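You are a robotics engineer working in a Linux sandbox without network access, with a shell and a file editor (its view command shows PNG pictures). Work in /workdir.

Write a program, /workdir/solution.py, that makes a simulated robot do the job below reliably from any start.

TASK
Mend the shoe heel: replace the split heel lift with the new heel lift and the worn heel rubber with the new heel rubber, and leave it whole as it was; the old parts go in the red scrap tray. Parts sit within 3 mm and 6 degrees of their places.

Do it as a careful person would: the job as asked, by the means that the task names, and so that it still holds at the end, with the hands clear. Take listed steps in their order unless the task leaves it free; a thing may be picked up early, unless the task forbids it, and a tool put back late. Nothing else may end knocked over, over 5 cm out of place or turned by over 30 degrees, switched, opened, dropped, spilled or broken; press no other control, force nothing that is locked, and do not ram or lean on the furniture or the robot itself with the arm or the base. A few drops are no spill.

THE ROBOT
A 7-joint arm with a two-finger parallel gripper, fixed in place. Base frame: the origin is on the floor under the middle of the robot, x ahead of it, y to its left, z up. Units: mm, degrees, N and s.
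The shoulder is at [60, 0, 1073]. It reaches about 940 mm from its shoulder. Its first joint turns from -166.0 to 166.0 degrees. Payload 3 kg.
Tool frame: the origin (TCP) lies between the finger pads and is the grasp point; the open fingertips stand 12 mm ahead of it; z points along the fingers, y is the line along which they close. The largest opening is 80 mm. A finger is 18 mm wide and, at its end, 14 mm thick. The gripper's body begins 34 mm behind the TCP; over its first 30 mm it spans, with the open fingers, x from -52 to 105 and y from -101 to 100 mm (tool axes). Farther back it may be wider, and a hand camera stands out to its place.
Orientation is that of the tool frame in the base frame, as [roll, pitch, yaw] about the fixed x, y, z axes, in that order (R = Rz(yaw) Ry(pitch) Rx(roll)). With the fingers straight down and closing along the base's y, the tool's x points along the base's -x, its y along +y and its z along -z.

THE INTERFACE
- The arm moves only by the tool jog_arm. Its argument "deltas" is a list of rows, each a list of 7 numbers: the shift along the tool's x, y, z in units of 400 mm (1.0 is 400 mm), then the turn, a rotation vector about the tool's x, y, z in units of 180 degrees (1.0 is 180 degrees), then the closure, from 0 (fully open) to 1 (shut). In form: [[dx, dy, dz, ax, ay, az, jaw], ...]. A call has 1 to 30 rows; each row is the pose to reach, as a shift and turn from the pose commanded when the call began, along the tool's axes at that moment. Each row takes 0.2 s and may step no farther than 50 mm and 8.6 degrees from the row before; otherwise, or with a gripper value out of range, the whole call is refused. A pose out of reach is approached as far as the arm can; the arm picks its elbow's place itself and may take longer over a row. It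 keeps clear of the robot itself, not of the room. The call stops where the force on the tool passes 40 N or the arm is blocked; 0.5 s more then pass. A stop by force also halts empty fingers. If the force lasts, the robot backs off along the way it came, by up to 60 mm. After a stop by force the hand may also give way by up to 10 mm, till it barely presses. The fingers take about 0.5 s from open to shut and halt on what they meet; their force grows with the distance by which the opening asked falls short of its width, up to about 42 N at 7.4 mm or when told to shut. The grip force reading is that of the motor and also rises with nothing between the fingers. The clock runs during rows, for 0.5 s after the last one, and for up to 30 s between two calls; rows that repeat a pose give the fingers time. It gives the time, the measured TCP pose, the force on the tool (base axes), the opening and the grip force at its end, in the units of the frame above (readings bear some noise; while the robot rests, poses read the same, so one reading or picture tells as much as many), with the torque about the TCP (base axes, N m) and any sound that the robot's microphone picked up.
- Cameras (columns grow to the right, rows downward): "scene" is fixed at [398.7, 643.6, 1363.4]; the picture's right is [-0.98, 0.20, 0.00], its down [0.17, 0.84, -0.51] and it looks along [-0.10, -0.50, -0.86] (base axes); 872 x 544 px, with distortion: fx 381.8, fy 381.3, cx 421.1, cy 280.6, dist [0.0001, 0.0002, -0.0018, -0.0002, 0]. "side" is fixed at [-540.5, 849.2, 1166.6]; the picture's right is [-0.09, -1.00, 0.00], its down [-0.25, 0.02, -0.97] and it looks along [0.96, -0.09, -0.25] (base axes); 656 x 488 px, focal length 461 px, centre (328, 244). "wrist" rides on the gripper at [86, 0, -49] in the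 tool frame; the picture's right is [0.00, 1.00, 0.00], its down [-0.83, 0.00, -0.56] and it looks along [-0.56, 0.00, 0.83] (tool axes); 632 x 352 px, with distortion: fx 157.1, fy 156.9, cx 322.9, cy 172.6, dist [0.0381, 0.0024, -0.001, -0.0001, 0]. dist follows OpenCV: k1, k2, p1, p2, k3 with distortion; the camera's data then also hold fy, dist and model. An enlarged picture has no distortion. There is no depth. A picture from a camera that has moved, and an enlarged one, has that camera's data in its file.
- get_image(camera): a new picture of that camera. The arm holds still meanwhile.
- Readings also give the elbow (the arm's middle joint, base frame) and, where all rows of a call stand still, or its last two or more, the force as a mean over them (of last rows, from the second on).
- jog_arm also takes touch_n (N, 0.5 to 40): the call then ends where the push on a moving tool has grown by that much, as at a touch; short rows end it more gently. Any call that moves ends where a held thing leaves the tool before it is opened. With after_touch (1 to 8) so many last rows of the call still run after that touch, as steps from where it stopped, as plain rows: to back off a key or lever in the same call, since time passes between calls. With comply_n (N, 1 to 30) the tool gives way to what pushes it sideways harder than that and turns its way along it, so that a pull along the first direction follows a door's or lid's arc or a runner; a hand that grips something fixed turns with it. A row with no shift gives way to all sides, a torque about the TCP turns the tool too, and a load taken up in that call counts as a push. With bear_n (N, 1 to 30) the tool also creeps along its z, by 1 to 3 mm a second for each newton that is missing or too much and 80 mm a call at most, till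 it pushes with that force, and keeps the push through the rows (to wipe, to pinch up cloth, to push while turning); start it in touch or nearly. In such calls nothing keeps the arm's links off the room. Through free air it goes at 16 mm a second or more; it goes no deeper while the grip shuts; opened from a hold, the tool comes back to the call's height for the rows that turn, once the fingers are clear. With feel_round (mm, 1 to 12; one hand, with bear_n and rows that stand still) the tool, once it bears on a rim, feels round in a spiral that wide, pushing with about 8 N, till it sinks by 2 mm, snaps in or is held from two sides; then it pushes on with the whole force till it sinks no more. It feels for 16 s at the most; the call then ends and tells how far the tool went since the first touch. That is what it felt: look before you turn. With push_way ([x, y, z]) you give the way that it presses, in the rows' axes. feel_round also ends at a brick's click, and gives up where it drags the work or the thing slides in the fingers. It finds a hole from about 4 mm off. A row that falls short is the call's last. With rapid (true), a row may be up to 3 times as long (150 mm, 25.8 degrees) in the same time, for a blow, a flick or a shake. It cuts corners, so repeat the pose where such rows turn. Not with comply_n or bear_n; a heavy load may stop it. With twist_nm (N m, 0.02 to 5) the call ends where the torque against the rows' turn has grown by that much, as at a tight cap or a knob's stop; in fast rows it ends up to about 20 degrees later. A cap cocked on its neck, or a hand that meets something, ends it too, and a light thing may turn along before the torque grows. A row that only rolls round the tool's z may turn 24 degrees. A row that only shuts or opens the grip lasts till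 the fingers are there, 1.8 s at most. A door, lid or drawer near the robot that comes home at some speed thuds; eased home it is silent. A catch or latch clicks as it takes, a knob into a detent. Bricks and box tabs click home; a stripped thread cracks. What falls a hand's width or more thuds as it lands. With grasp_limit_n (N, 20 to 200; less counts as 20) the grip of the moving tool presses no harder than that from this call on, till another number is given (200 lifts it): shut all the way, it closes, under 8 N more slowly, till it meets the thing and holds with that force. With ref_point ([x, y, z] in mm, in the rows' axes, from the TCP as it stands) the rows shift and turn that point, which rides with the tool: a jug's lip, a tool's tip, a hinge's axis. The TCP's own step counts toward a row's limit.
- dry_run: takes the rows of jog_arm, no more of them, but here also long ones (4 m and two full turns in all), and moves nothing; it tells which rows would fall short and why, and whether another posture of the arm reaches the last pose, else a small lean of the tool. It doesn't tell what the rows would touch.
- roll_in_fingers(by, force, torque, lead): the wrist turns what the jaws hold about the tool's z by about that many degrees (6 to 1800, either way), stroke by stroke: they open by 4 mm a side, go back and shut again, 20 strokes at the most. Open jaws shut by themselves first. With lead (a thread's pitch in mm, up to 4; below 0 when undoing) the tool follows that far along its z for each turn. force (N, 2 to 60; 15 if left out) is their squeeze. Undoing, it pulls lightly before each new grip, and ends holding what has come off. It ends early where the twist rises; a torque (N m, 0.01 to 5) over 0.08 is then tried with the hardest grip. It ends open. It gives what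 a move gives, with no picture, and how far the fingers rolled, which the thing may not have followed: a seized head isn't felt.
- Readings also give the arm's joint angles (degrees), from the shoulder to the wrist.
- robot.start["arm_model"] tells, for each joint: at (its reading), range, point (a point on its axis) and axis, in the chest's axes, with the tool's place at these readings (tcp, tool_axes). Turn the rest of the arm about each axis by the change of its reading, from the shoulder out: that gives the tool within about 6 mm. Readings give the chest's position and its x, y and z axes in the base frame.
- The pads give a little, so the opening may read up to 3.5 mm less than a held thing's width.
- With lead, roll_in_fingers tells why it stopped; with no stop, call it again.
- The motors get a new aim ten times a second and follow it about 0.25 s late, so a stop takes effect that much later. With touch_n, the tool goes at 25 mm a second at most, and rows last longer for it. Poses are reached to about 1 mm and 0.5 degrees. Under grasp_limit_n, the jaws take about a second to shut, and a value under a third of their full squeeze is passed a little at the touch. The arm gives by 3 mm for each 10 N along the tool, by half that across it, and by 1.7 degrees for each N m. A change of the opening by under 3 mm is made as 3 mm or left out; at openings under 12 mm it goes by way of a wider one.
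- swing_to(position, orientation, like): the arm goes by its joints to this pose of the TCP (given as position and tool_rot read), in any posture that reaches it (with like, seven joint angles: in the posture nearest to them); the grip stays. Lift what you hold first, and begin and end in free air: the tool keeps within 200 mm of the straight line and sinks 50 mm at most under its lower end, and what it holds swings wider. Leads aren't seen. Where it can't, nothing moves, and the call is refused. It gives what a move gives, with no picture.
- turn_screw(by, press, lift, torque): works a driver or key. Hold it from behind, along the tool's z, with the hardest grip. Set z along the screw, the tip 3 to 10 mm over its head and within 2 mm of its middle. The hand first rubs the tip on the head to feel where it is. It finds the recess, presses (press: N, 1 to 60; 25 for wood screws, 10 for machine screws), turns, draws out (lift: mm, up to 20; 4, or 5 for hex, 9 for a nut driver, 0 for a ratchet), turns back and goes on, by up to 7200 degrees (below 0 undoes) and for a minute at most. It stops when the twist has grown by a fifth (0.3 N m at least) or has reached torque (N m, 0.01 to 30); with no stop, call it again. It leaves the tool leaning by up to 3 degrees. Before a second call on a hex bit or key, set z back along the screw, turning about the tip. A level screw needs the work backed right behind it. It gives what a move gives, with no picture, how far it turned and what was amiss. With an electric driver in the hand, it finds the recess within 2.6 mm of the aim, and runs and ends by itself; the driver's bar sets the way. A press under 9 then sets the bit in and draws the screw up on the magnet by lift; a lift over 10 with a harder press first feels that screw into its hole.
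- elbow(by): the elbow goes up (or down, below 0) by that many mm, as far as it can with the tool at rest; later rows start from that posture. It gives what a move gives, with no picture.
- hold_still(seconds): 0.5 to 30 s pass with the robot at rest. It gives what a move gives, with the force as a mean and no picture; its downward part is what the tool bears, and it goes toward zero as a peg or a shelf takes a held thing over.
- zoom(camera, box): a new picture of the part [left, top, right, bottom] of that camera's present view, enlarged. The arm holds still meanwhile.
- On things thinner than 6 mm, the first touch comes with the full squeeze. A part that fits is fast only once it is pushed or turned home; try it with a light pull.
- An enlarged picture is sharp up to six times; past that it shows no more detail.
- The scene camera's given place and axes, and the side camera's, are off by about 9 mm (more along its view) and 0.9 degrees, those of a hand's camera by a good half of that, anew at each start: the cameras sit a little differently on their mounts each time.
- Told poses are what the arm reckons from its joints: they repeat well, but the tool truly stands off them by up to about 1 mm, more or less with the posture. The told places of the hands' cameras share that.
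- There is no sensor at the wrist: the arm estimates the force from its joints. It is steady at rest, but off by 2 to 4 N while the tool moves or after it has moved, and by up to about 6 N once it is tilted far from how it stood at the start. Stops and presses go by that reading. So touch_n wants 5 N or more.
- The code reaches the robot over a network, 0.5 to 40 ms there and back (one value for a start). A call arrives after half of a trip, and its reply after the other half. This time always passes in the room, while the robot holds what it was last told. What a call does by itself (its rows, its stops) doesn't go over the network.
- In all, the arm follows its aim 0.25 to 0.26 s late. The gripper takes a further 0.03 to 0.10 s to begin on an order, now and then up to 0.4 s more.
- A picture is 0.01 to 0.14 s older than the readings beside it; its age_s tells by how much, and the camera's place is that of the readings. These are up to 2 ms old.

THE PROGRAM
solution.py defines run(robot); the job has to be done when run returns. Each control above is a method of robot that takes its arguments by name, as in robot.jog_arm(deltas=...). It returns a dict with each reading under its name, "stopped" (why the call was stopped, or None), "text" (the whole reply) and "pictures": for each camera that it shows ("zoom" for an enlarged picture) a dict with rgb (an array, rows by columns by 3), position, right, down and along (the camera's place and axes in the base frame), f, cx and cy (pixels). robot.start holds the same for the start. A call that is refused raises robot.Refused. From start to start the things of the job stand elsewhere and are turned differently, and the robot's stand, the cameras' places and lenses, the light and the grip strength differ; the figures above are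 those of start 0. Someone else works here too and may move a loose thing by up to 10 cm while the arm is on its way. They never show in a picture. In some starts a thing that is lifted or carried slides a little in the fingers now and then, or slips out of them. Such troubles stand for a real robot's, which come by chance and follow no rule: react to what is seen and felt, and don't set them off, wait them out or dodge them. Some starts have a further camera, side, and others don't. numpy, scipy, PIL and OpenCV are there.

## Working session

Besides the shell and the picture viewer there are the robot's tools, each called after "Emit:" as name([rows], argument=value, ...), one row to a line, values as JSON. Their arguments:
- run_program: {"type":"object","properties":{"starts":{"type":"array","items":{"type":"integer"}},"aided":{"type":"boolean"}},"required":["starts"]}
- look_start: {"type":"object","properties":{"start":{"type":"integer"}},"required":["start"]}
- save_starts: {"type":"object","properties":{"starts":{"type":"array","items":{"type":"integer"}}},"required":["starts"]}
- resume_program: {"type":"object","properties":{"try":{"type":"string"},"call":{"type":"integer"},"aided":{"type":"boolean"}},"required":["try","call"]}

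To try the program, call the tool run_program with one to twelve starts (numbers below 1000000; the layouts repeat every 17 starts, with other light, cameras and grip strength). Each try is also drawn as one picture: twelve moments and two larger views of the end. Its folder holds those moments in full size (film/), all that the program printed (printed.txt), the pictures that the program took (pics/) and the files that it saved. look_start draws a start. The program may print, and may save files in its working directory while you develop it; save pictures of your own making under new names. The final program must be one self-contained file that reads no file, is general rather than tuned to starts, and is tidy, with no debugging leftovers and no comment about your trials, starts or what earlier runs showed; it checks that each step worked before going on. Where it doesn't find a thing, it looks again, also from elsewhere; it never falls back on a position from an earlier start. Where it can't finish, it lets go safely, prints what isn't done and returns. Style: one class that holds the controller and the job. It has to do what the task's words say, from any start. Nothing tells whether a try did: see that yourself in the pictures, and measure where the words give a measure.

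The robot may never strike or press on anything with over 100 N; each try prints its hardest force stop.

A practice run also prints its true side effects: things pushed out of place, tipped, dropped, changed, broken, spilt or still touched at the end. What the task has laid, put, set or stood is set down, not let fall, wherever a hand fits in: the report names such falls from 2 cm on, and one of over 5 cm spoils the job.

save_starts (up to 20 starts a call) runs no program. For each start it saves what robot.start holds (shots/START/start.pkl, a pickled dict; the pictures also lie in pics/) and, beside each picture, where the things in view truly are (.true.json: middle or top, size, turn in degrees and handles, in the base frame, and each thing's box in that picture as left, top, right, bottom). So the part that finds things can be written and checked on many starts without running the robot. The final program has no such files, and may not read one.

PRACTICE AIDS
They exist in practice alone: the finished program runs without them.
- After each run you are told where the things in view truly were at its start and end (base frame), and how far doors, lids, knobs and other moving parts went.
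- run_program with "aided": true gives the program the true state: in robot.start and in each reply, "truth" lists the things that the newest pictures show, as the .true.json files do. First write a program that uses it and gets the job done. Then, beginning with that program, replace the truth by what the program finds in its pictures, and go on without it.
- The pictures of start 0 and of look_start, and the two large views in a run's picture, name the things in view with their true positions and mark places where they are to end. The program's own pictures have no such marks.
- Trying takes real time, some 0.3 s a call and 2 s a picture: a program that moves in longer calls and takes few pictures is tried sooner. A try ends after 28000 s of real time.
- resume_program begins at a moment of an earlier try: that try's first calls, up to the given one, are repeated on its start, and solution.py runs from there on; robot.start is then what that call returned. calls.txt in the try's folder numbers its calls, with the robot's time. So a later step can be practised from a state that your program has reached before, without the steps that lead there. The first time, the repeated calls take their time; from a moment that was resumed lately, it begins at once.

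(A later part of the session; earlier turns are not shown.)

```bash
cd /workdir/dev; cat build.sh; wc -l src/*.py; cat src/a_head.py src/b_arm.py
```

```text
#!/bin/bash
cd /workdir/dev && cat src/a_head.py src/b_arm.py src/c_eyes.py src/d_plan.py src/e_job.py > final.py
if [ "$1" = final ]; then cp final.py ../solution.py; else cat final.py wrap.py | sed "s/FUZZRATE/${1:-0}/" > ../solution.py; fi
python3 -m py_compile ../solution.py && rm -rf ../__pycache__; python3 -m pyflakes final.py 2>/dev/null; wc -l final.py
  312 src/a_head.py
   79 src/b_arm.py
  130 src/c_eyes.py
  195 src/d_plan.py
  494 src/e_job.py
 1210 total
"""Mends a shoe heel: a new lift for the split one, a new rubber for the worn one.

Units are mm, degrees and N, and poses are 4 x 4 matrices. A part's frame lies on its underside,
midway between its two holes, with x toward its straight edge. The heel's frame lies on the mat
under the two pins, with x toward the toe.
"""
import itertools
from functools import partial

import cv2
import numpy as np
from numpy.linalg import inv, norm
from scipy.spatial.transform import Rotation

WORN, SMALL, RED, SPLIT = 'worn heel rubber', 'small heel lift', 'red heel lift', 'split heel lift'
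BROAD, NEW_LIFT, NEW_RUBBER = 'broad heel lift', 'new heel lift', 'new heel rubber'

# The parts are D-shaped plates: length behind the origin, half width, thickness, seat's height.
PARTS = {
    BROAD: (36.3, 29.35, 8.0, 76.0),
    SPLIT: (33.9, 27.9, 8.0, 84.0),
    NEW_LIFT: (33.9, 27.9, 8.0, 84.0),
    RED: (31.8, 26.4, 8.0, 92.0),
    SMALL: (29.0, 24.85, 8.0, 100.0),
    WORN: (26.8, 23.3, 9.55, 108.0),
    NEW_RUBBER: (26.8, 23.3, 9.0, 108.0),
}
FRONT = 25.3
PIN_OFFSET, PIN_TOP, RUBBER_TOP = 11.5, 112.8, 117.55
TRAY_OUTER, TRAY_INNER, TRAY_RIM, TRAY_FLOOR = (55.0, 85.0), (48.0, 78.0), 28.0, 4.0
LEAFLET_HALF, LEAFLET_LENGTH, LEAFLET_LEAN = 215.0, 300.0, 27.0

# Boxes as x, y and z ranges: the hand without its fingers in the tool's frame, and the shoe on
# its stand in the heel's frame, there with the radius of the upright corners.
HAND = ((-24, 24, -102, 102, -64, -34), (-32, 32, -102, 102, -104, -64), (-52, -24, -22, 22, -88, -38),
        (62, 110, -18, 18, -80, -30), (30, 80, -8, 8, -112, -62), (-35, 35, -105, 105, -165, -104),
        (-58, 58, -58, 58, -300, -104))
SHOE = ((-31, 93, -45, 45, 0, 10, 8), (-39, 90, -32, 32, 0, 76, 31), (25, 62, -32, 32, 0, 86, 0),
        (60, 130, -38, 38, 0, 108, 0), (85, 210, -42, 42, 0, 118, 40),
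        (-15, 15, -3, 3, 0, PIN_TOP, 3))
FINGER = ((14, -7, 12), (16, -11, -7), (20, -19, -11), (26, -34, -19))  # thickness over a z range
FINGERTIP, OPEN, RELEASE, HOVER = 12.0, 80.0, 6.0, 42.0
MAP_HALF, MAP_CELL = (480, 280), 4
GRIP_FORCE, PRESS_FORCE = 40, 30

# Ranges of redness, blueness and brightness, less those of the mat.
TINTS = {
    'mat': ((-0.50, -0.25, -1.8), (0.11, 0.45, 0.9)),
    'tray': ((1.00, -0.60, -1.2), (2.50, 0.30, 0.9)),
    'leaflet': ((0.14, -0.30, 0.2), (0.36, -0.02, 1.5)),
    BROAD: ((0.66, -0.85, -1.4), (1.08, 0.00, 0.2)),
    SPLIT: ((0.20, -0.26, -1.0), (0.50, 0.12, 0.9)),
    NEW_LIFT: ((0.38, -1.45, -0.6), (0.72, -0.44, 1.4)),
    RED: ((1.00, -1.15, -1.3), (1.95, 0.00, 0.8)),
    SMALL: ((0.22, -0.58, -0.3), (0.46, -0.20, 1.4)),
    WORN: ((0.20, -0.18, -1.1), (0.48, 0.18, 0.7)),
    NEW_RUBBER: ((-0.20, 0.18, -3.2), (0.75, 1.20, -0.45)),
}

# How far a fit may stray from its guess: shifts along x, y, z, then turns about them.
ON_PLANE = (10, 10, 0.1, 0.2, 0.2, 15)
SEATED = (0.7, 0.7, 1.0, 0.5, 0.5, 2)
FIXED = (1.4, 1.4, 0.01, 0.01, 0.01, 0.5)
LEVEL = (10, 10, 15, 0.5, 0.5, 15)
LOOSE = (8, 8, 8, 6, 10, 10)


def pose(position, rotation=np.eye(3)):
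    frame = np.eye(4)
    frame[:3, :3], frame[:3, 3] = rotation, position
    return frame


def step(six):
    """The pose of a shift and a rotation vector."""
    return pose(six[:3], Rotation.from_rotvec(six[3:], degrees=True).as_matrix())


def six_of(frame):
    return np.r_[frame[:3, 3], Rotation.from_matrix(frame[:3, :3]).as_rotvec(degrees=True)]


def flat(x=0.0, y=0.0, z=0.0, yaw=0.0):
    return step([x, y, z, 0, 0, yaw])


def apply(frame, points):
    return np.asarray(points, float) @ frame[:3, :3].T + frame[:3, 3]


def heading(vector):
    return np.degrees(np.arctan2(vector[1], vector[0]))


def wrap(angle):
    return (angle + 180) % 360 - 180


def downward(yaw, lean=0.0):
    """The tool's pose with the fingers down and its x along yaw; lean raises the camera's side."""
    return flat(yaw=yaw) @ step([0, 0, 0, 180, 0, 0]) @ step([0, 0, 0, 0, lean, 0])


def lifted(frame, by):
    return flat(z=by) @ frame


def between(start, goal, pace, swing=None):
    """Poses from start to goal, pace mm apart at most; swing is the turn about the vertical."""
    if swing is None:
        swing = wrap(heading(goal[:, 1]) - heading(start[:, 1]))
    shift = goal[:3, 3] - start[:3, 3]
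    tilt = six_of(inv(start) @ flat(yaw=-swing) @ goal) * [0, 0, 0, 1, 1, 1]
    count = int(max(norm(shift) / pace, (abs(swing) + norm(tilt)) / 7.5)) + 1
    return [pose(start[:3, 3] + k * shift, (flat(yaw=k * swing) @ start @ step(k * tilt))[:3, :3])
            for k in np.arange(1, count + 1) / count]


def camera_pose(picture):
    axes = np.array([picture['right'], picture['down'], picture['along']]).T
    return pose(picture['position'], Rotation.from_matrix(axes).as_matrix())


def skin(boxes, spacing=8.0):
    """Points on the faces of boxes."""
    clouds = []
    for box in boxes:
        low, high = np.array(box[0:6:2]), np.array(box[1:6:2])
        axes = [np.linspace(a, b, int(np.ceil((b - a) / spacing)) + 1) for a, b in zip(low, high)]
        points = np.stack(np.meshgrid(*axes), -1).reshape(-1, 3)
        clouds.append(points[((points == low) | (points == high)).any(1)])
    return np.vstack(clouds)


def distance(points, box):
    """The least distance from the points to a box with rounded upright corners."""
    low, high, radius = np.array(box[0:6:2]), np.array(box[1:6:2]), box[6]
    gap = abs(points - (low + high) / 2) - (high - low) / 2 + [radius, radius, 0]
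    across = np.hypot(*np.maximum(gap[:, :2], 0).T) + np.minimum(gap[:, :2].max(1), 0) - radius
    up = gap[:, 2]
    return (np.hypot(np.maximum(across, 0), np.maximum(up, 0)) + np.minimum(np.maximum(across, up), 0)).min()


def part_box(name):
    back, half, thickness, _ = PARTS[name]
    return -back, FRONT, -half, half, 0, thickness, 0


def outline(name):
    """A part's corners, anticlockwise."""
    back, half = PARTS[name][:2]
    turn = np.linspace(np.pi / 2, 1.5 * np.pi, 13)
    arc = np.c_[half - back + half * np.cos(turn), half * np.sin(turn)]
    return np.vstack([[FRONT, -half], [FRONT, half], arc])


def balance_point(name):
    """The x of a part's centre of mass."""
    moments = cv2.moments(outline(name).astype(np.float32))
    return moments['m10'] / moments['m00']


def rectangle(half_x, half_y):
    return np.array([[1, -1], [1, 1], [-1, 1], [-1, -1]]) * [half_x, half_y]


def rim(corners, spacing):
    """Points along a polygon and its outward normals there."""
    points, normals = [], []
    for a, b in zip(corners, np.roll(corners, -1, axis=0)):
        count = max(1, round(norm(b - a) / spacing))
        points.append(a + (np.arange(count)[:, None] + 0.5) / count * (b - a))
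        normals.append(np.tile([b[1] - a[1], a[0] - b[0]] / norm(b - a), (count, 1)))
    return np.vstack(points), np.vstack(normals)


def rings(circles):
    """Points and tangents of level circles that are given as x, radius and z."""
    turn = np.radians(np.arange(0, 360, 20))
    outward = np.c_[np.cos(turn), np.sin(turn), 0 * turn]
    points = [radius * outward + [x, 0, z] for x, radius, z in circles]
    return np.reshape(points, (-1, 3)), np.tile(np.cross([0, 0, 1], outward), (len(circles), 1))


def pin_edges(eye, pixel):
    """The edges of the pins' chamfered tips, in the heel's frame."""
    return rings([(x, radius, z) for x in (PIN_OFFSET, -PIN_OFFSET)
                  for radius, z in ((1.76, PIN_TOP), (3.0, PIN_TOP - 1.25))])


def part_edges(name, pinned, eye, pixel):
    """Points and tangents of the part's edges that a camera at eye can tell apart."""
    points, normals = rim(outline(name), 1.8)
    thickness = PARTS[name][2]
    top, marks = np.full(len(points), thickness), []
    if name == WORN:
        top -= 0.1 * np.maximum(0, 9.8 - points[:, 0] + 0.52 * points[:, 1])
        marks = [(11.3, 2.3, thickness)]
    elif name != NEW_RUBBER and not pinned:
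        marks = [(x, 3.5, thickness) for x in (PIN_OFFSET, -PIN_OFFSET)]
    wall = ((eye[:2] - points) * normals).sum(1) * top / norm(eye)
    upper = (wall <= 0) | ((wall > 4 * pixel) & (name != NEW_RUBBER))
    tangents = np.c_[-normals[:, 1], normals[:, 0], 0 * top]
    edges = np.vstack([np.c_[points, top, tangents][upper], np.c_[points, 0 * top, tangents][wall > 0],
                       np.hstack(rings(marks))])
    return edges[:, :3], edges[:, 3:]


def project(view, points):
    """The pixels of points given in the camera's frame."""
    depth = np.maximum(points[..., 2:], 1.0)
    return view['f'] * points[..., :2] / depth + [view['cx'], view['cy']]


def sample(image, pixels):
    pixels = np.clip(pixels, -1e4, 1e4).astype(np.float32)
    return cv2.remap(image, pixels[..., 0], pixels[..., 1], cv2.INTER_LINEAR,
                     borderMode=cv2.BORDER_REPLICATE)


def in_picture(view, pixels):
    rows, columns = view['rgb'].shape[:2]
    return ((pixels > 3) & (pixels < [columns - 4, rows - 4])).all(-1)


def nearest_edges(view, pixels, normals, reach):
    """For each pixel, the edge next to it along its normal, and whether there is one."""
    offsets = np.arange(-reach - 1, reach + 1.01, 0.5)
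    across = pixels[:, None] + offsets[:, None] * normals[:, None]
    along = np.c_[-normals[:, 1], normals[:, 0]][:, None]
    profile = np.mean([sample(view['rgb'], across + k * along) for k in (-2, -1, 0, 1, 2)], axis=0)
    slope = norm(profile[:, 2:] - profile[:, :-2], axis=2)
    before, here, after, offsets = slope[:, :-2], slope[:, 1:-1], slope[:, 2:], offsets[2:-2]
    peaks = (here >= before) & (here > after) & (here > 2.2)
    merit = peaks * np.sqrt(here) * np.exp(-(offsets / reach) ** 2)
    best = np.arange(len(pixels)), merit.argmax(1)
    bend = np.minimum((before - 2 * here + after)[best], -1e-6)
    offset = offsets[best[1]] + np.clip(0.25 * (before - after)[best] / bend, -0.5, 0.5)
    return pixels + offset[:, None] * normals, peaks[best] & in_picture(view, pixels)


def solve(residual, start, slack, scale):
    """Robust least squares, with each unknown held near zero by its slack."""
    values, prior = np.array(start, float), np.diag(np.asarray(slack, float) ** -2)
    for _ in range(6):
        error = residual(values)
        slope = np.array([residual(values + 0.01 * unit) - error
                          for unit in np.eye(len(values))]) / 0.01
        weighted = slope / (scale ** 2 + error ** 2) / 4
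        values -= np.linalg.solve(weighted @ slope.T + prior, weighted @ error + prior @ values)
    return values


def tint(rgb):
    """Redness, blueness and brightness as logarithms; shade is warm, and blueness allows for it."""
    red, green, blue = np.moveaxis(np.log(np.asarray(rgb, np.float32) + 4), -1, 0)
    brightness = np.log(np.mean(rgb, axis=-1) + 4)
    return np.stack([red - green, blue - green - 0.3 * brightness, brightness], -1)


def red_patches(picture):
    """The larger red patches: the ray to each, its solid angle and the greener colour round it."""
    colour = tint(cv2.GaussianBlur(picture['rgb'], (0, 0), 1.0))
    count, labels, stats, centres = cv2.connectedComponentsWithStats((colour[..., 0] > 0.9).astype(np.uint8))
    patches = []
    for label in sorted(range(1, count), key=lambda label: -stats[label, cv2.CC_STAT_AREA])[:5]:
        area, mask = stats[label, cv2.CC_STAT_AREA], (labels == label).astype(np.uint8)
        ring = colour[cv2.dilate(mask, np.ones((int(np.sqrt(area) * 0.6) + 5,) * 2, np.uint8)) > mask]
        ray = np.r_[(centres[label] - [picture['cx'], picture['cy']]) / picture['f'], 1]
        patches.append({'eye': np.array(picture['position']),
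                        'ray': camera_pose(picture)[:3, :3] @ ray / norm(ray),
                        'angle': area / picture['f'] ** 2 / norm(ray) ** 3,
                        'round': np.median(ring[ring[:, 0] <= np.percentile(ring[:, 0], 35)], axis=0)})
    return patches


def tray_between(first, second):
    """Where the rays to two red patches meet, and how badly that suits the tray."""
    rays, gap = np.c_[first['ray'], -second['ray']], second['eye'] - first['eye']
    ranges = np.linalg.lstsq(rays, gap, rcond=None)[0]
    if ranges.min() < 100 or first['ray'] @ second['ray'] > 0.97:
        return np.inf, None
    areas = np.array([first['angle'], second['angle']]) * ranges ** 2
    misfit = norm(rays @ ranges - gap) / 30 + abs(np.log(areas / (3.3 * np.prod(TRAY_OUTER)))).sum()
    return misfit, (first['eye'] + ranges[0] * first['ray'] + second['eye'] + ranges[1] * second['ray']) / 2


def edge_field(image):
    """Each pixel's edge as a doubled-angle vector: 0 long on plain ground, 1 on a clear edge."""
    logs = np.log(image + 12)
    dx, dy = (cv2.Sobel(logs, cv2.CV_32F, *order, scale=1 / 8) for order in ((1, 0), (0, 1)))
    xx, yy, xy = (dx * dx).sum(2), (dy * dy).sum(2), (dx * dy).sum(2)
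    return np.dstack([xx - yy, 2 * xy]) / (xx + yy + 0.002)[..., None]


def stencil(corners, drop, radius):
    """Weights that reward a plate's colour and edges; its underside shows shifted by drop."""
    inside = np.zeros((2 * radius + 1,) * 2, np.uint8)
    hull = cv2.convexHull(np.round((np.vstack([corners, corners + drop]) + radius) * 16).astype(np.int32))
    cv2.fillConvexPoly(inside, hull, 1, shift=4)
    band = cv2.dilate(inside, cv2.getStructuringElement(cv2.MORPH_ELLIPSE, (9, 9))) - inside
    weights = np.zeros(inside.shape + (3,), np.float32)
    weights[..., 0] = inside / inside.sum() - band / band.sum()
    points, normals = rim(corners, 0.7)
    wall = normals @ drop > 1
    points, normals = np.vstack([points, points[wall] + drop]), np.vstack([normals, normals[wall]])
    columns, rows = np.round(points + radius).astype(int).T
    doubled = np.c_[normals[:, 0] ** 2 - normals[:, 1] ** 2, 2 * normals.prod(1)]
    np.add.at(weights[..., 1:], (rows, columns), doubled / len(points))
    return weights


class HeelMender:
    """Drives the arm, reads its pictures and does the job. A failed step raises RuntimeError."""

    def __init__(self, robot):
        self.robot = robot
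        self.note(robot.start)
        self.aim, self.opening = self.tool, OPEN
        self.shoulder = np.add(robot.start['chest position'], robot.start['arm_model']['point'][1])
        self.told_mount = inv(self.tool) @ camera_pose(robot.start['pictures']['wrist'])
        self.mount = self.told_mount
        self.hand_skin = skin(HAND)
        self.mat_tint = self.heel = self.leaflet = self.tray = self.free = self.rooms = None
        self.stack = [BROAD, SPLIT, RED, SMALL, WORN]
        self.lying, self.missing = {}, {}
        self.held = self.load = None

    # Moving

    def note(self, reply):
        turn = Rotation.from_euler('xyz', reply['tool_rot'], degrees=True)
        self.tool, self.width = pose(reply['position'], turn.as_matrix()), reply['width']
        self.snapped = 'snap' in reply.get('text', '')

    def follow(self, path, rest=0, **limits):
        """Runs through the poses and rests at the last for some rows; False if it was stopped."""
        while path:
            leg, path = path[:20], path[20:]
            rows = [[*(six_of(inv(self.aim) @ goal) / [400, 400, 400, 180, 180, 180]).tolist(),
                     1 - self.opening / OPEN] for goal in leg + leg[-1:] * (0 if path else rest)]
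            reply = self.robot.jog_arm(deltas=rows, grasp_limit_n=GRIP_FORCE, **limits)
            self.note(reply)
            self.aim = self.tool if reply['stopped'] else leg[-1]
            if self.held and (self.width < 30 or 'left the tool' in (reply['stopped'] or '')):
                self.lost()
            if reply['stopped']:
                return False
        return True

    def lost(self):
        name, self.held = self.held, None
        self.missing[name], self.opening = self.tool, min(OPEN, max(self.width, 2 * PARTS[name][1]) + 14)
        raise RuntimeError(f'the {name} is not in the fingers')

    def trust_reading(self, share):
        """Rows start from the commanded pose, which isn't told: draws its estimate to the reading."""
        error = six_of(inv(self.aim) @ self.tool)
        self.aim = self.aim @ step(error * (share if norm(error) < 3 else 1))

    def move(self, goal, pace=10.0, exact=False, rest=0, **limits):
        """Goes straight to the goal, pace mm in each row; False if it was stopped."""
        self.trust_reading(1.0 if exact else 0.3)
        return self.follow(between(self.aim, goal, pace), rest, **limits)

    def feel_to(self, goal, pace=2.0, force=10.0, exact=False):
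        """Goes gently to the goal, or till it touches; gives the distance that is left."""
        for _ in range(2):
            before = self.tool
            if self.move(goal, pace, exact, touch_n=force) or norm((self.tool - before)[:3, 3]) < 1.5:
                break
            if norm((self.tool - goal)[:3, 3]) < 3:
                break
        return norm((self.tool - goal)[:3, 3])

    def rise(self, by, pace=10.0):
        return self.move(lifted(self.aim, by), pace)

    def travel(self, goal):
        """Goes to the goal through free air: straight if it can, else over the top."""
        for _ in range(2):
            self.trust_reading(0.3)
            if not self.follow(self.route(self.aim, goal), rest=2):
                raise RuntimeError('the arm was stopped on its way')
            if norm(six_of(inv(goal) @ self.tool)) < 4:
                return
        raise RuntimeError('the arm cannot reach a pose')

    def grip(self, opening):
        self.opening = float(np.clip(opening, 0, OPEN))
        self.follow([self.aim], rest=2)
```

```bash
cd /workdir/dev; cat src/c_eyes.py
```

```text
    # Seeing

    def picture(self, camera, box=None):
        """An undistorted picture of a part of a camera's view, or of all of it."""
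        rows, columns = self.robot.start['pictures'][camera]['rgb'].shape[:2]
        box = np.clip((0, 0, columns, rows) if box is None else box, [0, 0, 40, 40],
                      [columns - 40, rows - 40, columns, rows])
        return self.robot.zoom(camera=camera, box=[int(edge) for edge in box])['pictures']['zoom']

    def view_of(self, picture):
        return {'rgb': cv2.GaussianBlur(picture['rgb'].astype(np.float32), (0, 0), 0.8),
                'f': picture['f'], 'cx': picture['cx'], 'cy': picture['cy'],
                'tool': camera_pose(picture) @ inv(self.told_mount)}

    def look(self, point=None, radius=None):
        """The hand camera's view of a point's surroundings, or of all that lies ahead of it."""
        lens = self.robot.start['pictures']['wrist']
        if radius is None:
            box = np.tile(lens['rgb'].shape[1::-1], 2) * [0.11, 0, 0.89, 0.78]
        else:
            ahead = apply(inv(self.tool @ self.mount), point)
            middle, half = project(lens, ahead), radius * lens['f'] / max(ahead[2], 40)
            box = np.r_[middle - half, middle + half]
        return self.view_of(self.picture('wrist', box))

    def camera(self, view):
        return view['tool'] @ self.mount

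    def likeness(self, rgb, name):
        """How well colours suit a thing, from 0 to 1."""
        low, high = TINTS[name]
        colour = tint(rgb) - self.mat_tint
        excess = np.maximum(0, np.maximum(low - colour, colour - high)) / (0.06, 0.08, 0.2)
        return np.exp(-(excess ** 2).sum(-1)).astype(np.float32)

    def plan_view(self, view, plane, half, cell):
        """The picture laid onto a plane, with x along the columns, and which cells it covers."""
        axes = [np.arange(-round(h / cell), round(h / cell) + 1) * cell for h in half]
        x, y = np.meshgrid(*axes)
        cells = apply(plane, np.dstack([x, y, 0 * x]))
        points = apply(inv(self.camera(view)), cells)
        pixels = project(view, points)
        image = cv2.GaussianBlur(sample(view['rgb'], pixels), (0, 0), 0.7)
        seen = in_picture(view, pixels) & (points[..., 2] > 1) & ~self.behind_leaflet(view, cells)
        return image, seen, np.dstack([x, y])

    def behind_leaflet(self, view, points):
        """Which points the leaflet hides; it shows drawings of the parts there."""
        if self.leaflet is None:
            return np.zeros(points.shape[:-1], bool)
        eye, points = apply(inv(self.leaflet), self.camera(view)[:3, 3]), apply(inv(self.leaflet), points)
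        crossing = eye + (points - eye) * eye[1] / np.minimum(eye[1] - points[..., 1:2], -1.0)
        return (points[..., 1] > 3) & (abs(crossing[..., 0]) < LEAFLET_HALF + 15)

    def matches(self, view, name, corners, plane, half, cell, yaws, thickness=0.0, count=3):
        """The likeliest poses of a plate whose top lies in a plane, each with its score."""
        eye = apply(inv(plane), self.camera(view)[:3, 3])
        drop = eye[:2] * thickness / max(eye[2] + thickness, 0.4 * norm(eye)) / cell
        radius = int(norm(corners, axis=1).max() / cell + norm(drop)) + 6
        image, seen, grid = self.plan_view(view, plane, np.add(half, radius * cell), cell)
        field = np.dstack([self.likeness(image, name), edge_field(image)]) * seen[..., None]
        shapes = [corners @ flat(yaw=yaw)[:2, :2].T / cell for yaw in yaws]
        scores = np.array([cv2.matchTemplate(field, stencil(shape, drop, radius), cv2.TM_CCORR)
                           for shape in shapes])
        best, grid = scores.max(0), grid[radius:-radius, radius:-radius]
        found = []
        for _ in range(count):
            row, column = np.unravel_index(best.argmax(), best.shape)
            yaw = yaws[scores[:, row, column].argmax()]
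            found.append((best[row, column], plane @ flat(*grid[row, column], 0, yaw)))
            best[norm(grid - grid[row, column], axis=2) < 3.5 * cell] = -1
        return found

    def fit_edges(self, view, edges, guess, slack):
        """Fits a model's edges. Gives its pose, the share of them that was found and those marks."""
        base, values = inv(self.camera(view)) @ guess, np.zeros(6)
        pixel = norm(base[:3, 3]) / view['f']
        for reach in np.minimum((3.0, 2.0, 1.4, 1.0, 0.8), slack[0]):
            place = base @ step(values)
            points, tangents = edges(inv(place)[:3, 3], pixel)
            pixels = project(view, apply(place, points))
            ahead = project(view, apply(place, points + 0.1 * tangents)) - pixels
            normals = ahead[:, ::-1] * [1, -1] / (norm(ahead, axis=1, keepdims=True) + 1e-9)
            marks, found = nearest_edges(view, pixels, normals, max(2.5, reach / pixel))
            points, marks, normals = points[found], marks[found], normals[found]

            def misses(values):
                return ((project(view, apply(base @ step(values), points)) - marks) * normals).sum(1)

            values = solve(misses, values, slack, max(0.5, 0.25 * reach / pixel))
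        close = abs(misses(values)) < max(0.7, 0.3 / pixel)
        return guess @ step(values), close.sum() / len(found), (points[close], marks[close], normals[close])

    def fit(self, view, name, guess, slack, pinned=False):
        """Fits a part. Gives its pose, a score from 0 to 1 for edges and colour, and the marks."""
        place, share, marks = self.fit_edges(view, partial(part_edges, name, pinned), guess, slack)
        face = np.insert(0.75 * rim(outline(name), 3.0)[0], 2, PARTS[name][2], axis=1)
        face = project(view, apply(inv(self.camera(view)) @ place, face))
        return place, share * np.sqrt(self.likeness(sample(view['rgb'], face[None]), name).mean()), marks

    def spot(self, view, name, plane, half, heights=(0,), turn=180, slack=ON_PLANE):
        """The best fit of a part that lies on a plane, or at one of these heights over it."""
        thickness, wide = PARTS[name][2], max(half) > 45
        yaws = np.arange(-turn, min(turn + 1, 180), 7.5)
        found = []
        for height in heights:
            if wide:
                top = plane @ flat(z=height + thickness / 2)
                found += [(score, place @ flat(z=-thickness / 2)) for score, place in
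                          self.matches(view, name, outline(name), top, half, 1.8, yaws)]
            else:
                top = plane @ flat(z=height + thickness)
                found += [(score, place @ flat(z=-thickness)) for score, place in
                          self.matches(view, name, outline(name), top, half, 1.0, yaws, thickness)]
        found.sort(key=lambda match: -match[0])
        if wide:
            pixels = [project(view, (inv(self.camera(view)) @ place)[:3, 3]) for _, place in found]
            places = [place for k, (_, place) in enumerate(found)
                      if sum(norm(pixels[k] - pixel) < 15 for pixel in pixels[:k]) < 2]
            return max((self.spot(view, name, place, (12, 12), turn=7.5, slack=slack)
                        for place in places[:8]), key=lambda fit: fit[1])
        best = max((self.fit(view, name, place, slack) for _, place in found[:3]),
                   key=lambda fit: fit[1])
        # The stacked layers offer parallel edges, so a middling fit is tried again a little aside.
        for shift in ((4, 0), (-4, 0), (0, 4), (0, -4)) * 2:
            if 0.3 < best[1] < 0.85:
                best = max(best, self.fit(view, name, best[0] @ flat(*shift), slack),
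                           key=lambda fit: fit[1])
        return best
```

```bash
cd /workdir/dev; cat src/d_plan.py
```

```text
    # Keeping clear

    def obstacles(self, but=None):
        """What the hand has to keep off: the way into each box's frame, the box and its top."""
        if self.heel is None:
            return []
        things = [(place, part_box(name)) for name, place in self.lying.items() if name != but]
        if self.tray is not None:
            (x, y), (inner_x, inner_y) = TRAY_OUTER, TRAY_INNER
            walls = (-x, -inner_x, -y, y), (inner_x, x, -y, y), (-x, x, -y, -inner_y), (-x, x, inner_y, y)
            things += [(self.tray, wall + (0, TRAY_RIM, 0)) for wall in walls]
        back, half, thickness, seat = PARTS[self.stack[-1]]
        stack = (-back - 2, 30, -half - 2, half + 2, 0, seat + thickness, half)
        things += [(self.heel, box) for box in SHOE + (stack,)]
        if self.leaflet is not None:
            half = LEAFLET_HALF + 15
            things.append((self.leaflet, (-half, half, -1, 60, -20, LEAFLET_LENGTH, 0)))
        return [(inv(frame), box, apply(frame, skin([box], 1e3))[:, 2].max()) for frame, box in things]

    def hand_points(self, opening, laden=True):
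        """Points on the hand at this opening and on the part that it holds, in the tool's frame."""
        fingers = [(-9, 9, *sorted((side * opening / 2, side * (opening / 2 + thickness))), low, high)
                   for side in (1, -1) for thickness, low, high in FINGER]
        clouds = [self.hand_skin, skin(fingers, 6.0)]
        if laden and self.held:
            clouds.append(apply(self.load, np.insert(rim(outline(self.held), 4.0)[0], 2, 0, axis=1)))
        return np.vstack(clouds)

    def clearance(self, poses, points, obstacles, enough=-np.inf):
        """The least gap, up to 30 mm, to the obstacles at these poses; stops once under enough."""
        least = 30.0
        for tool in poses:
            cloud = apply(tool, points)
            for into, box, top in obstacles:
                near = cloud[cloud[:, 2] < top + least]
                least = min(least, distance(apply(into, near), box)) if len(near) else least
                if least < enough:
                    return least
        return least

    def bearing(self, tool):
        return heading(tool[:3, 3] - self.shoulder)

    def wrist_turn(self, tool):
        """The tool's yaw from the arm's own bearing, on the branch that the wrist can take."""
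        return (heading(tool[:, 1]) + 90 - self.bearing(tool) - 48) % 360 + 48

    def in_reach(self, tool):
        arm = apply(tool, [0, 0, -210]) - self.shoulder
        along = arm @ tool[:3, 2]
        stretch = np.hypot(along, norm(arm - along * tool[:3, 2]) - 88)
        return stretch < 700 and 85 < self.wrist_turn(tool) < 370

    def clear(self, tool, points, obstacles, margin):
        """Whether the hand can go straight down to a pose with this much room to spare."""
        path = [lifted(tool, rise) for rise in (0, 35, 70)]
        return (self.in_reach(path[0]) and self.in_reach(path[-1])
                and self.clearance(path, points, obstacles, margin) >= margin)

    def route(self, start, goal):
        swing = self.wrist_turn(goal) - self.wrist_turn(start) + wrap(self.bearing(goal) - self.bearing(start))
        points, obstacles = self.hand_points(max(self.width, self.opening)), self.obstacles()
        if self.clearance(between(start, goal, 15.0, swing), points, obstacles, 20) >= 20:
            return between(start, goal, 35.0, swing)
        for level in max(start[2, 3], goal[2, 3]) + np.arange(0, 260, 15):
            first, last = lifted(start, level - start[2, 3]), lifted(goal, level - goal[2, 3])
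            if self.clearance(between(first, last, 15.0, swing), points, obstacles, 18) >= 18:
                return between(start, first, 20.0) + between(first, last, 35.0, swing) + between(last, goal, 20.0)
        raise RuntimeError('no clear way for the hand')

    def viewpoint(self, place, height):
        """A clear pose from which the hand camera looks almost straight down on a place, or None."""
        points, obstacles = self.hand_points(OPEN), self.obstacles()
        for back, rise, yaw in itertools.product((55, 10, 100), (0, 40, 80), (0, -45, -90, 45, -135)):
            over = flat(*place[:2, 3], self.heel[2, 3] + height + rise, heading(self.heel[:, 0]) + yaw)
            tool = over @ flat(-back) @ downward(0)
            if self.in_reach(tool) and self.clearance([tool], points, obstacles, 20) >= 20:
                return tool
        return None

    def grasps(self, name, place):
        """Firm ways to take a lying part, the cheapest first: cost, tool pose and opening."""
        back, half = PARTS[name][:2]
        stances = [(skew, 0) for skew in (0, 6, -6, 12, -12, 18, -18)] + [(0, 12), (6, 12), (-6, 12)]
        ways = []
        for side, (skew, lean), shift in itertools.product((0, 180, 90, -90), stances, (0, 7, -7)):
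            turn, across = flat(yaw=side + skew), side % 180 == 0
            sides = (outline(name) @ turn[:2, :2])[:, 1]
            sine, cosine = np.sin(np.radians(lean)), np.cos(np.radians(lean))
            ahead = (balance_point(name) if across else half - back) * turn[0, 0] + shift - 9 * sine
            middle = flat(ahead, (sides.min() + sides.max()) / 2, FINGERTIP * cosine + 9 * sine + 1.2)
            cost = 20 * (side != 0) + 10 * (not across) + 2 * abs(skew) + 2 * lean + 2 * abs(shift)
            ways.append((cost, place @ turn @ middle @ downward(0, lean), min(OPEN, np.ptp(sides) + 18)))
        return sorted(ways, key=lambda way: way[0])

    def plan_grasp(self, name, place):
        """The best clear grasp as the tool's pose and the opening, or None."""
        obstacles, least, best = self.obstacles(but=name), np.inf, None
        margin = 5.0 if place[2, 3] < self.heel[2, 3] + 40 else 0.3
        for cost, tool, opening in self.grasps(name, place):
            points = self.hand_points(opening)
            tool = lifted(tool, max(0, self.heel[2, 3] + 0.8 - apply(tool, points)[:, 2].min()))
            if cost < least and self.clear(tool, points, obstacles, margin):
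                cost += 8 * max(0, 12 - self.clearance([tool, lifted(tool, 35)], points, obstacles))
                if cost < least:
                    least, best = cost, (tool, opening)
        return best

    def plan_drag(self, name, place, margin):
        """Poses that set one open finger on a part and draw it out into the open, or None."""
        points, obstacles = self.hand_points(OPEN), self.obstacles(but=name)
        edge = np.insert(rim(outline(name), 6.0)[0], 2, 3.0, axis=1)
        starts, slides, plans = [], [], []
        for lean, side, ahead, yaw in itertools.product((0, 25, -12), (47, -47, 55, -55, 62, -62),
                                                        (0, 8, -8), range(0, 360, 10)):
            tip = place @ flat(z=PARTS[name][2], yaw=yaw) @ flat(ahead) @ downward(0, lean)
            tool = tip @ flat(9 * np.sign(lean), side, -FINGERTIP)
            if self.clear(tool, points, obstacles, margin):
                gap = self.clearance([tool, lifted(tool, 35)], points, obstacles)
                starts.append((0.2 * (abs(lean) + abs(side) + abs(ahead)) - min(gap, 15), tool))
        for length, yaw in itertools.product((40, 60, 80, 100), range(0, 360, 15)):
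            path = [pose(flat(yaw=yaw)[:3, 0] * way) for way in np.linspace(0, length, 6)[1:]]
            end = path[-1] @ place
            if self.room(end) > 15 and self.clearance([k @ place for k in path], edge, obstacles, -2) >= -2:
                far = max(0, norm(end[:2, 3] - self.shoulder[:2]) - 700)
                slides.append((0.3 * (far - norm((end - self.heel)[:2, 3])) - self.room(end), path))
        starts = [tool for _, tool in sorted(starts, key=lambda start: start[0])[:60]]
        for _, path in sorted(slides, key=lambda slide: slide[0]):
            for tool in starts:
                if (self.in_reach(path[-1] @ tool)
                        and self.clearance([k @ tool for k in path], points, obstacles, margin) >= margin):
                    plans.append((tool, path[-1] @ tool))
                    if self.plan_grasp(name, path[-1] @ place):
                        return plans[-1]
                    break
        return plans[0] if plans else None

    def room(self, place):
        """How far the bare mat reaches round a place."""
        column, row = np.round((inv(self.heel) @ place)[:2, 3] / MAP_CELL + np.divide(MAP_HALF, MAP_CELL))
        inside = 0 <= row < self.free.shape[0] and 0 <= column < self.free.shape[1]
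        return self.rooms[int(row), int(column)] if inside else 0.0

    def placing(self, place):
        """The tool's pose that lays the held part at a place."""
        up = self.load[:3, 2] * -np.sign(self.load[2, 2])
        tool = downward(0, np.clip(np.degrees(np.arctan2(up[0], -up[2])), -10, 35))
        part, lowest = tool @ self.load, apply(tool, self.hand_points(self.width))[:, 2].min()
        return place @ inv(flat(*part[:2, 3], lowest, heading(part[:, 0]))) @ tool

    def mountable(self):
        """Whether the held part lies in the fingers so that the hand can bring it to its seat."""
        tool, obstacles = self.heel @ flat(z=PARTS[self.held][3]) @ inv(self.load), self.obstacles()
        return (tool[2, 2] < -0.75 and self.clear(tool, self.hand_skin, obstacles, 4)
                and self.clear(tool, self.hand_points(self.width + 14, laden=False), obstacles, 0.3)
                and self.clear(tool, self.hand_points(self.width, laden=False), obstacles, 0.3))

    def plan_parking(self):
        """A place on the bare mat for the held part, from which it is easy to take again."""
        laying, taking = self.placing(np.eye(4)), self.grasps(self.held, np.eye(4))[0][1]
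        points, obstacles = self.hand_points(OPEN), self.obstacles()
        empty = self.hand_points(OPEN, laden=False)
        spots = []
        for x, y in itertools.product(*(np.arange(-half, half, 15) for half in MAP_HALF)):
            room = self.room(self.heel @ flat(x, y))
            others = [norm((self.heel @ flat(x, y) - place)[:2, 3]) for place in self.lying.values()]
            cost = 0.1 * np.hypot(x, y) + max(0, 70 - room) + max(0, 105 - min(others, default=105))
            if room > 42:
                spots += [(cost + 0.1 * abs(yaw), x, y, yaw) for yaw in (0, -45, -90, -135, -180, 45)]
        for margin, (_, *spot) in itertools.product((18, 10), sorted(spots)):
            place = self.heel @ flat(*spot[:2], 0, spot[2])
            if (self.clear(place @ laying, points, obstacles, margin)
                    and self.clear(place @ taking, empty, obstacles, margin)):
                return place
        raise RuntimeError('no free place on the mat')

    def plan_scrapping(self):
        """A place in the tray for the held part, as far as may be from the middle or the other part."""
        laying, points = self.placing(np.eye(4)), self.hand_points(self.width + RELEASE)
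        other = next((name for name, place in self.lying.items() if self.in_tray(place)), None)
        shun = (inv(self.tray) @ self.lying[other])[1, 3] if other else 0.0
        spots = sorted(itertools.product(range(-15, 16, 5), range(-48, 49, 3), range(-135, 46, 15)),
                       key=lambda spot: 0.3 * abs(spot[0]) + 0.02 * abs(spot[2]) - abs(spot[1] - shun))
        turn = heading(self.heel[:, 0]) - heading(self.tray[:, 0])
        for margin, but in ((4.5, None), (3, None), (1.5, None), (3, other), (0, other)):
            obstacles = self.obstacles(but)
            for x, y, yaw in spots:
                place = self.tray @ flat(x, y, TRAY_FLOOR, turn + yaw)
                if self.clear(place @ laying, points, obstacles, margin):
                    return place
        raise RuntimeError('no room in the tray')

    def in_tray(self, place):
        return bool((abs((inv(self.tray) @ place)[:2, 3]) < TRAY_INNER).all())
```

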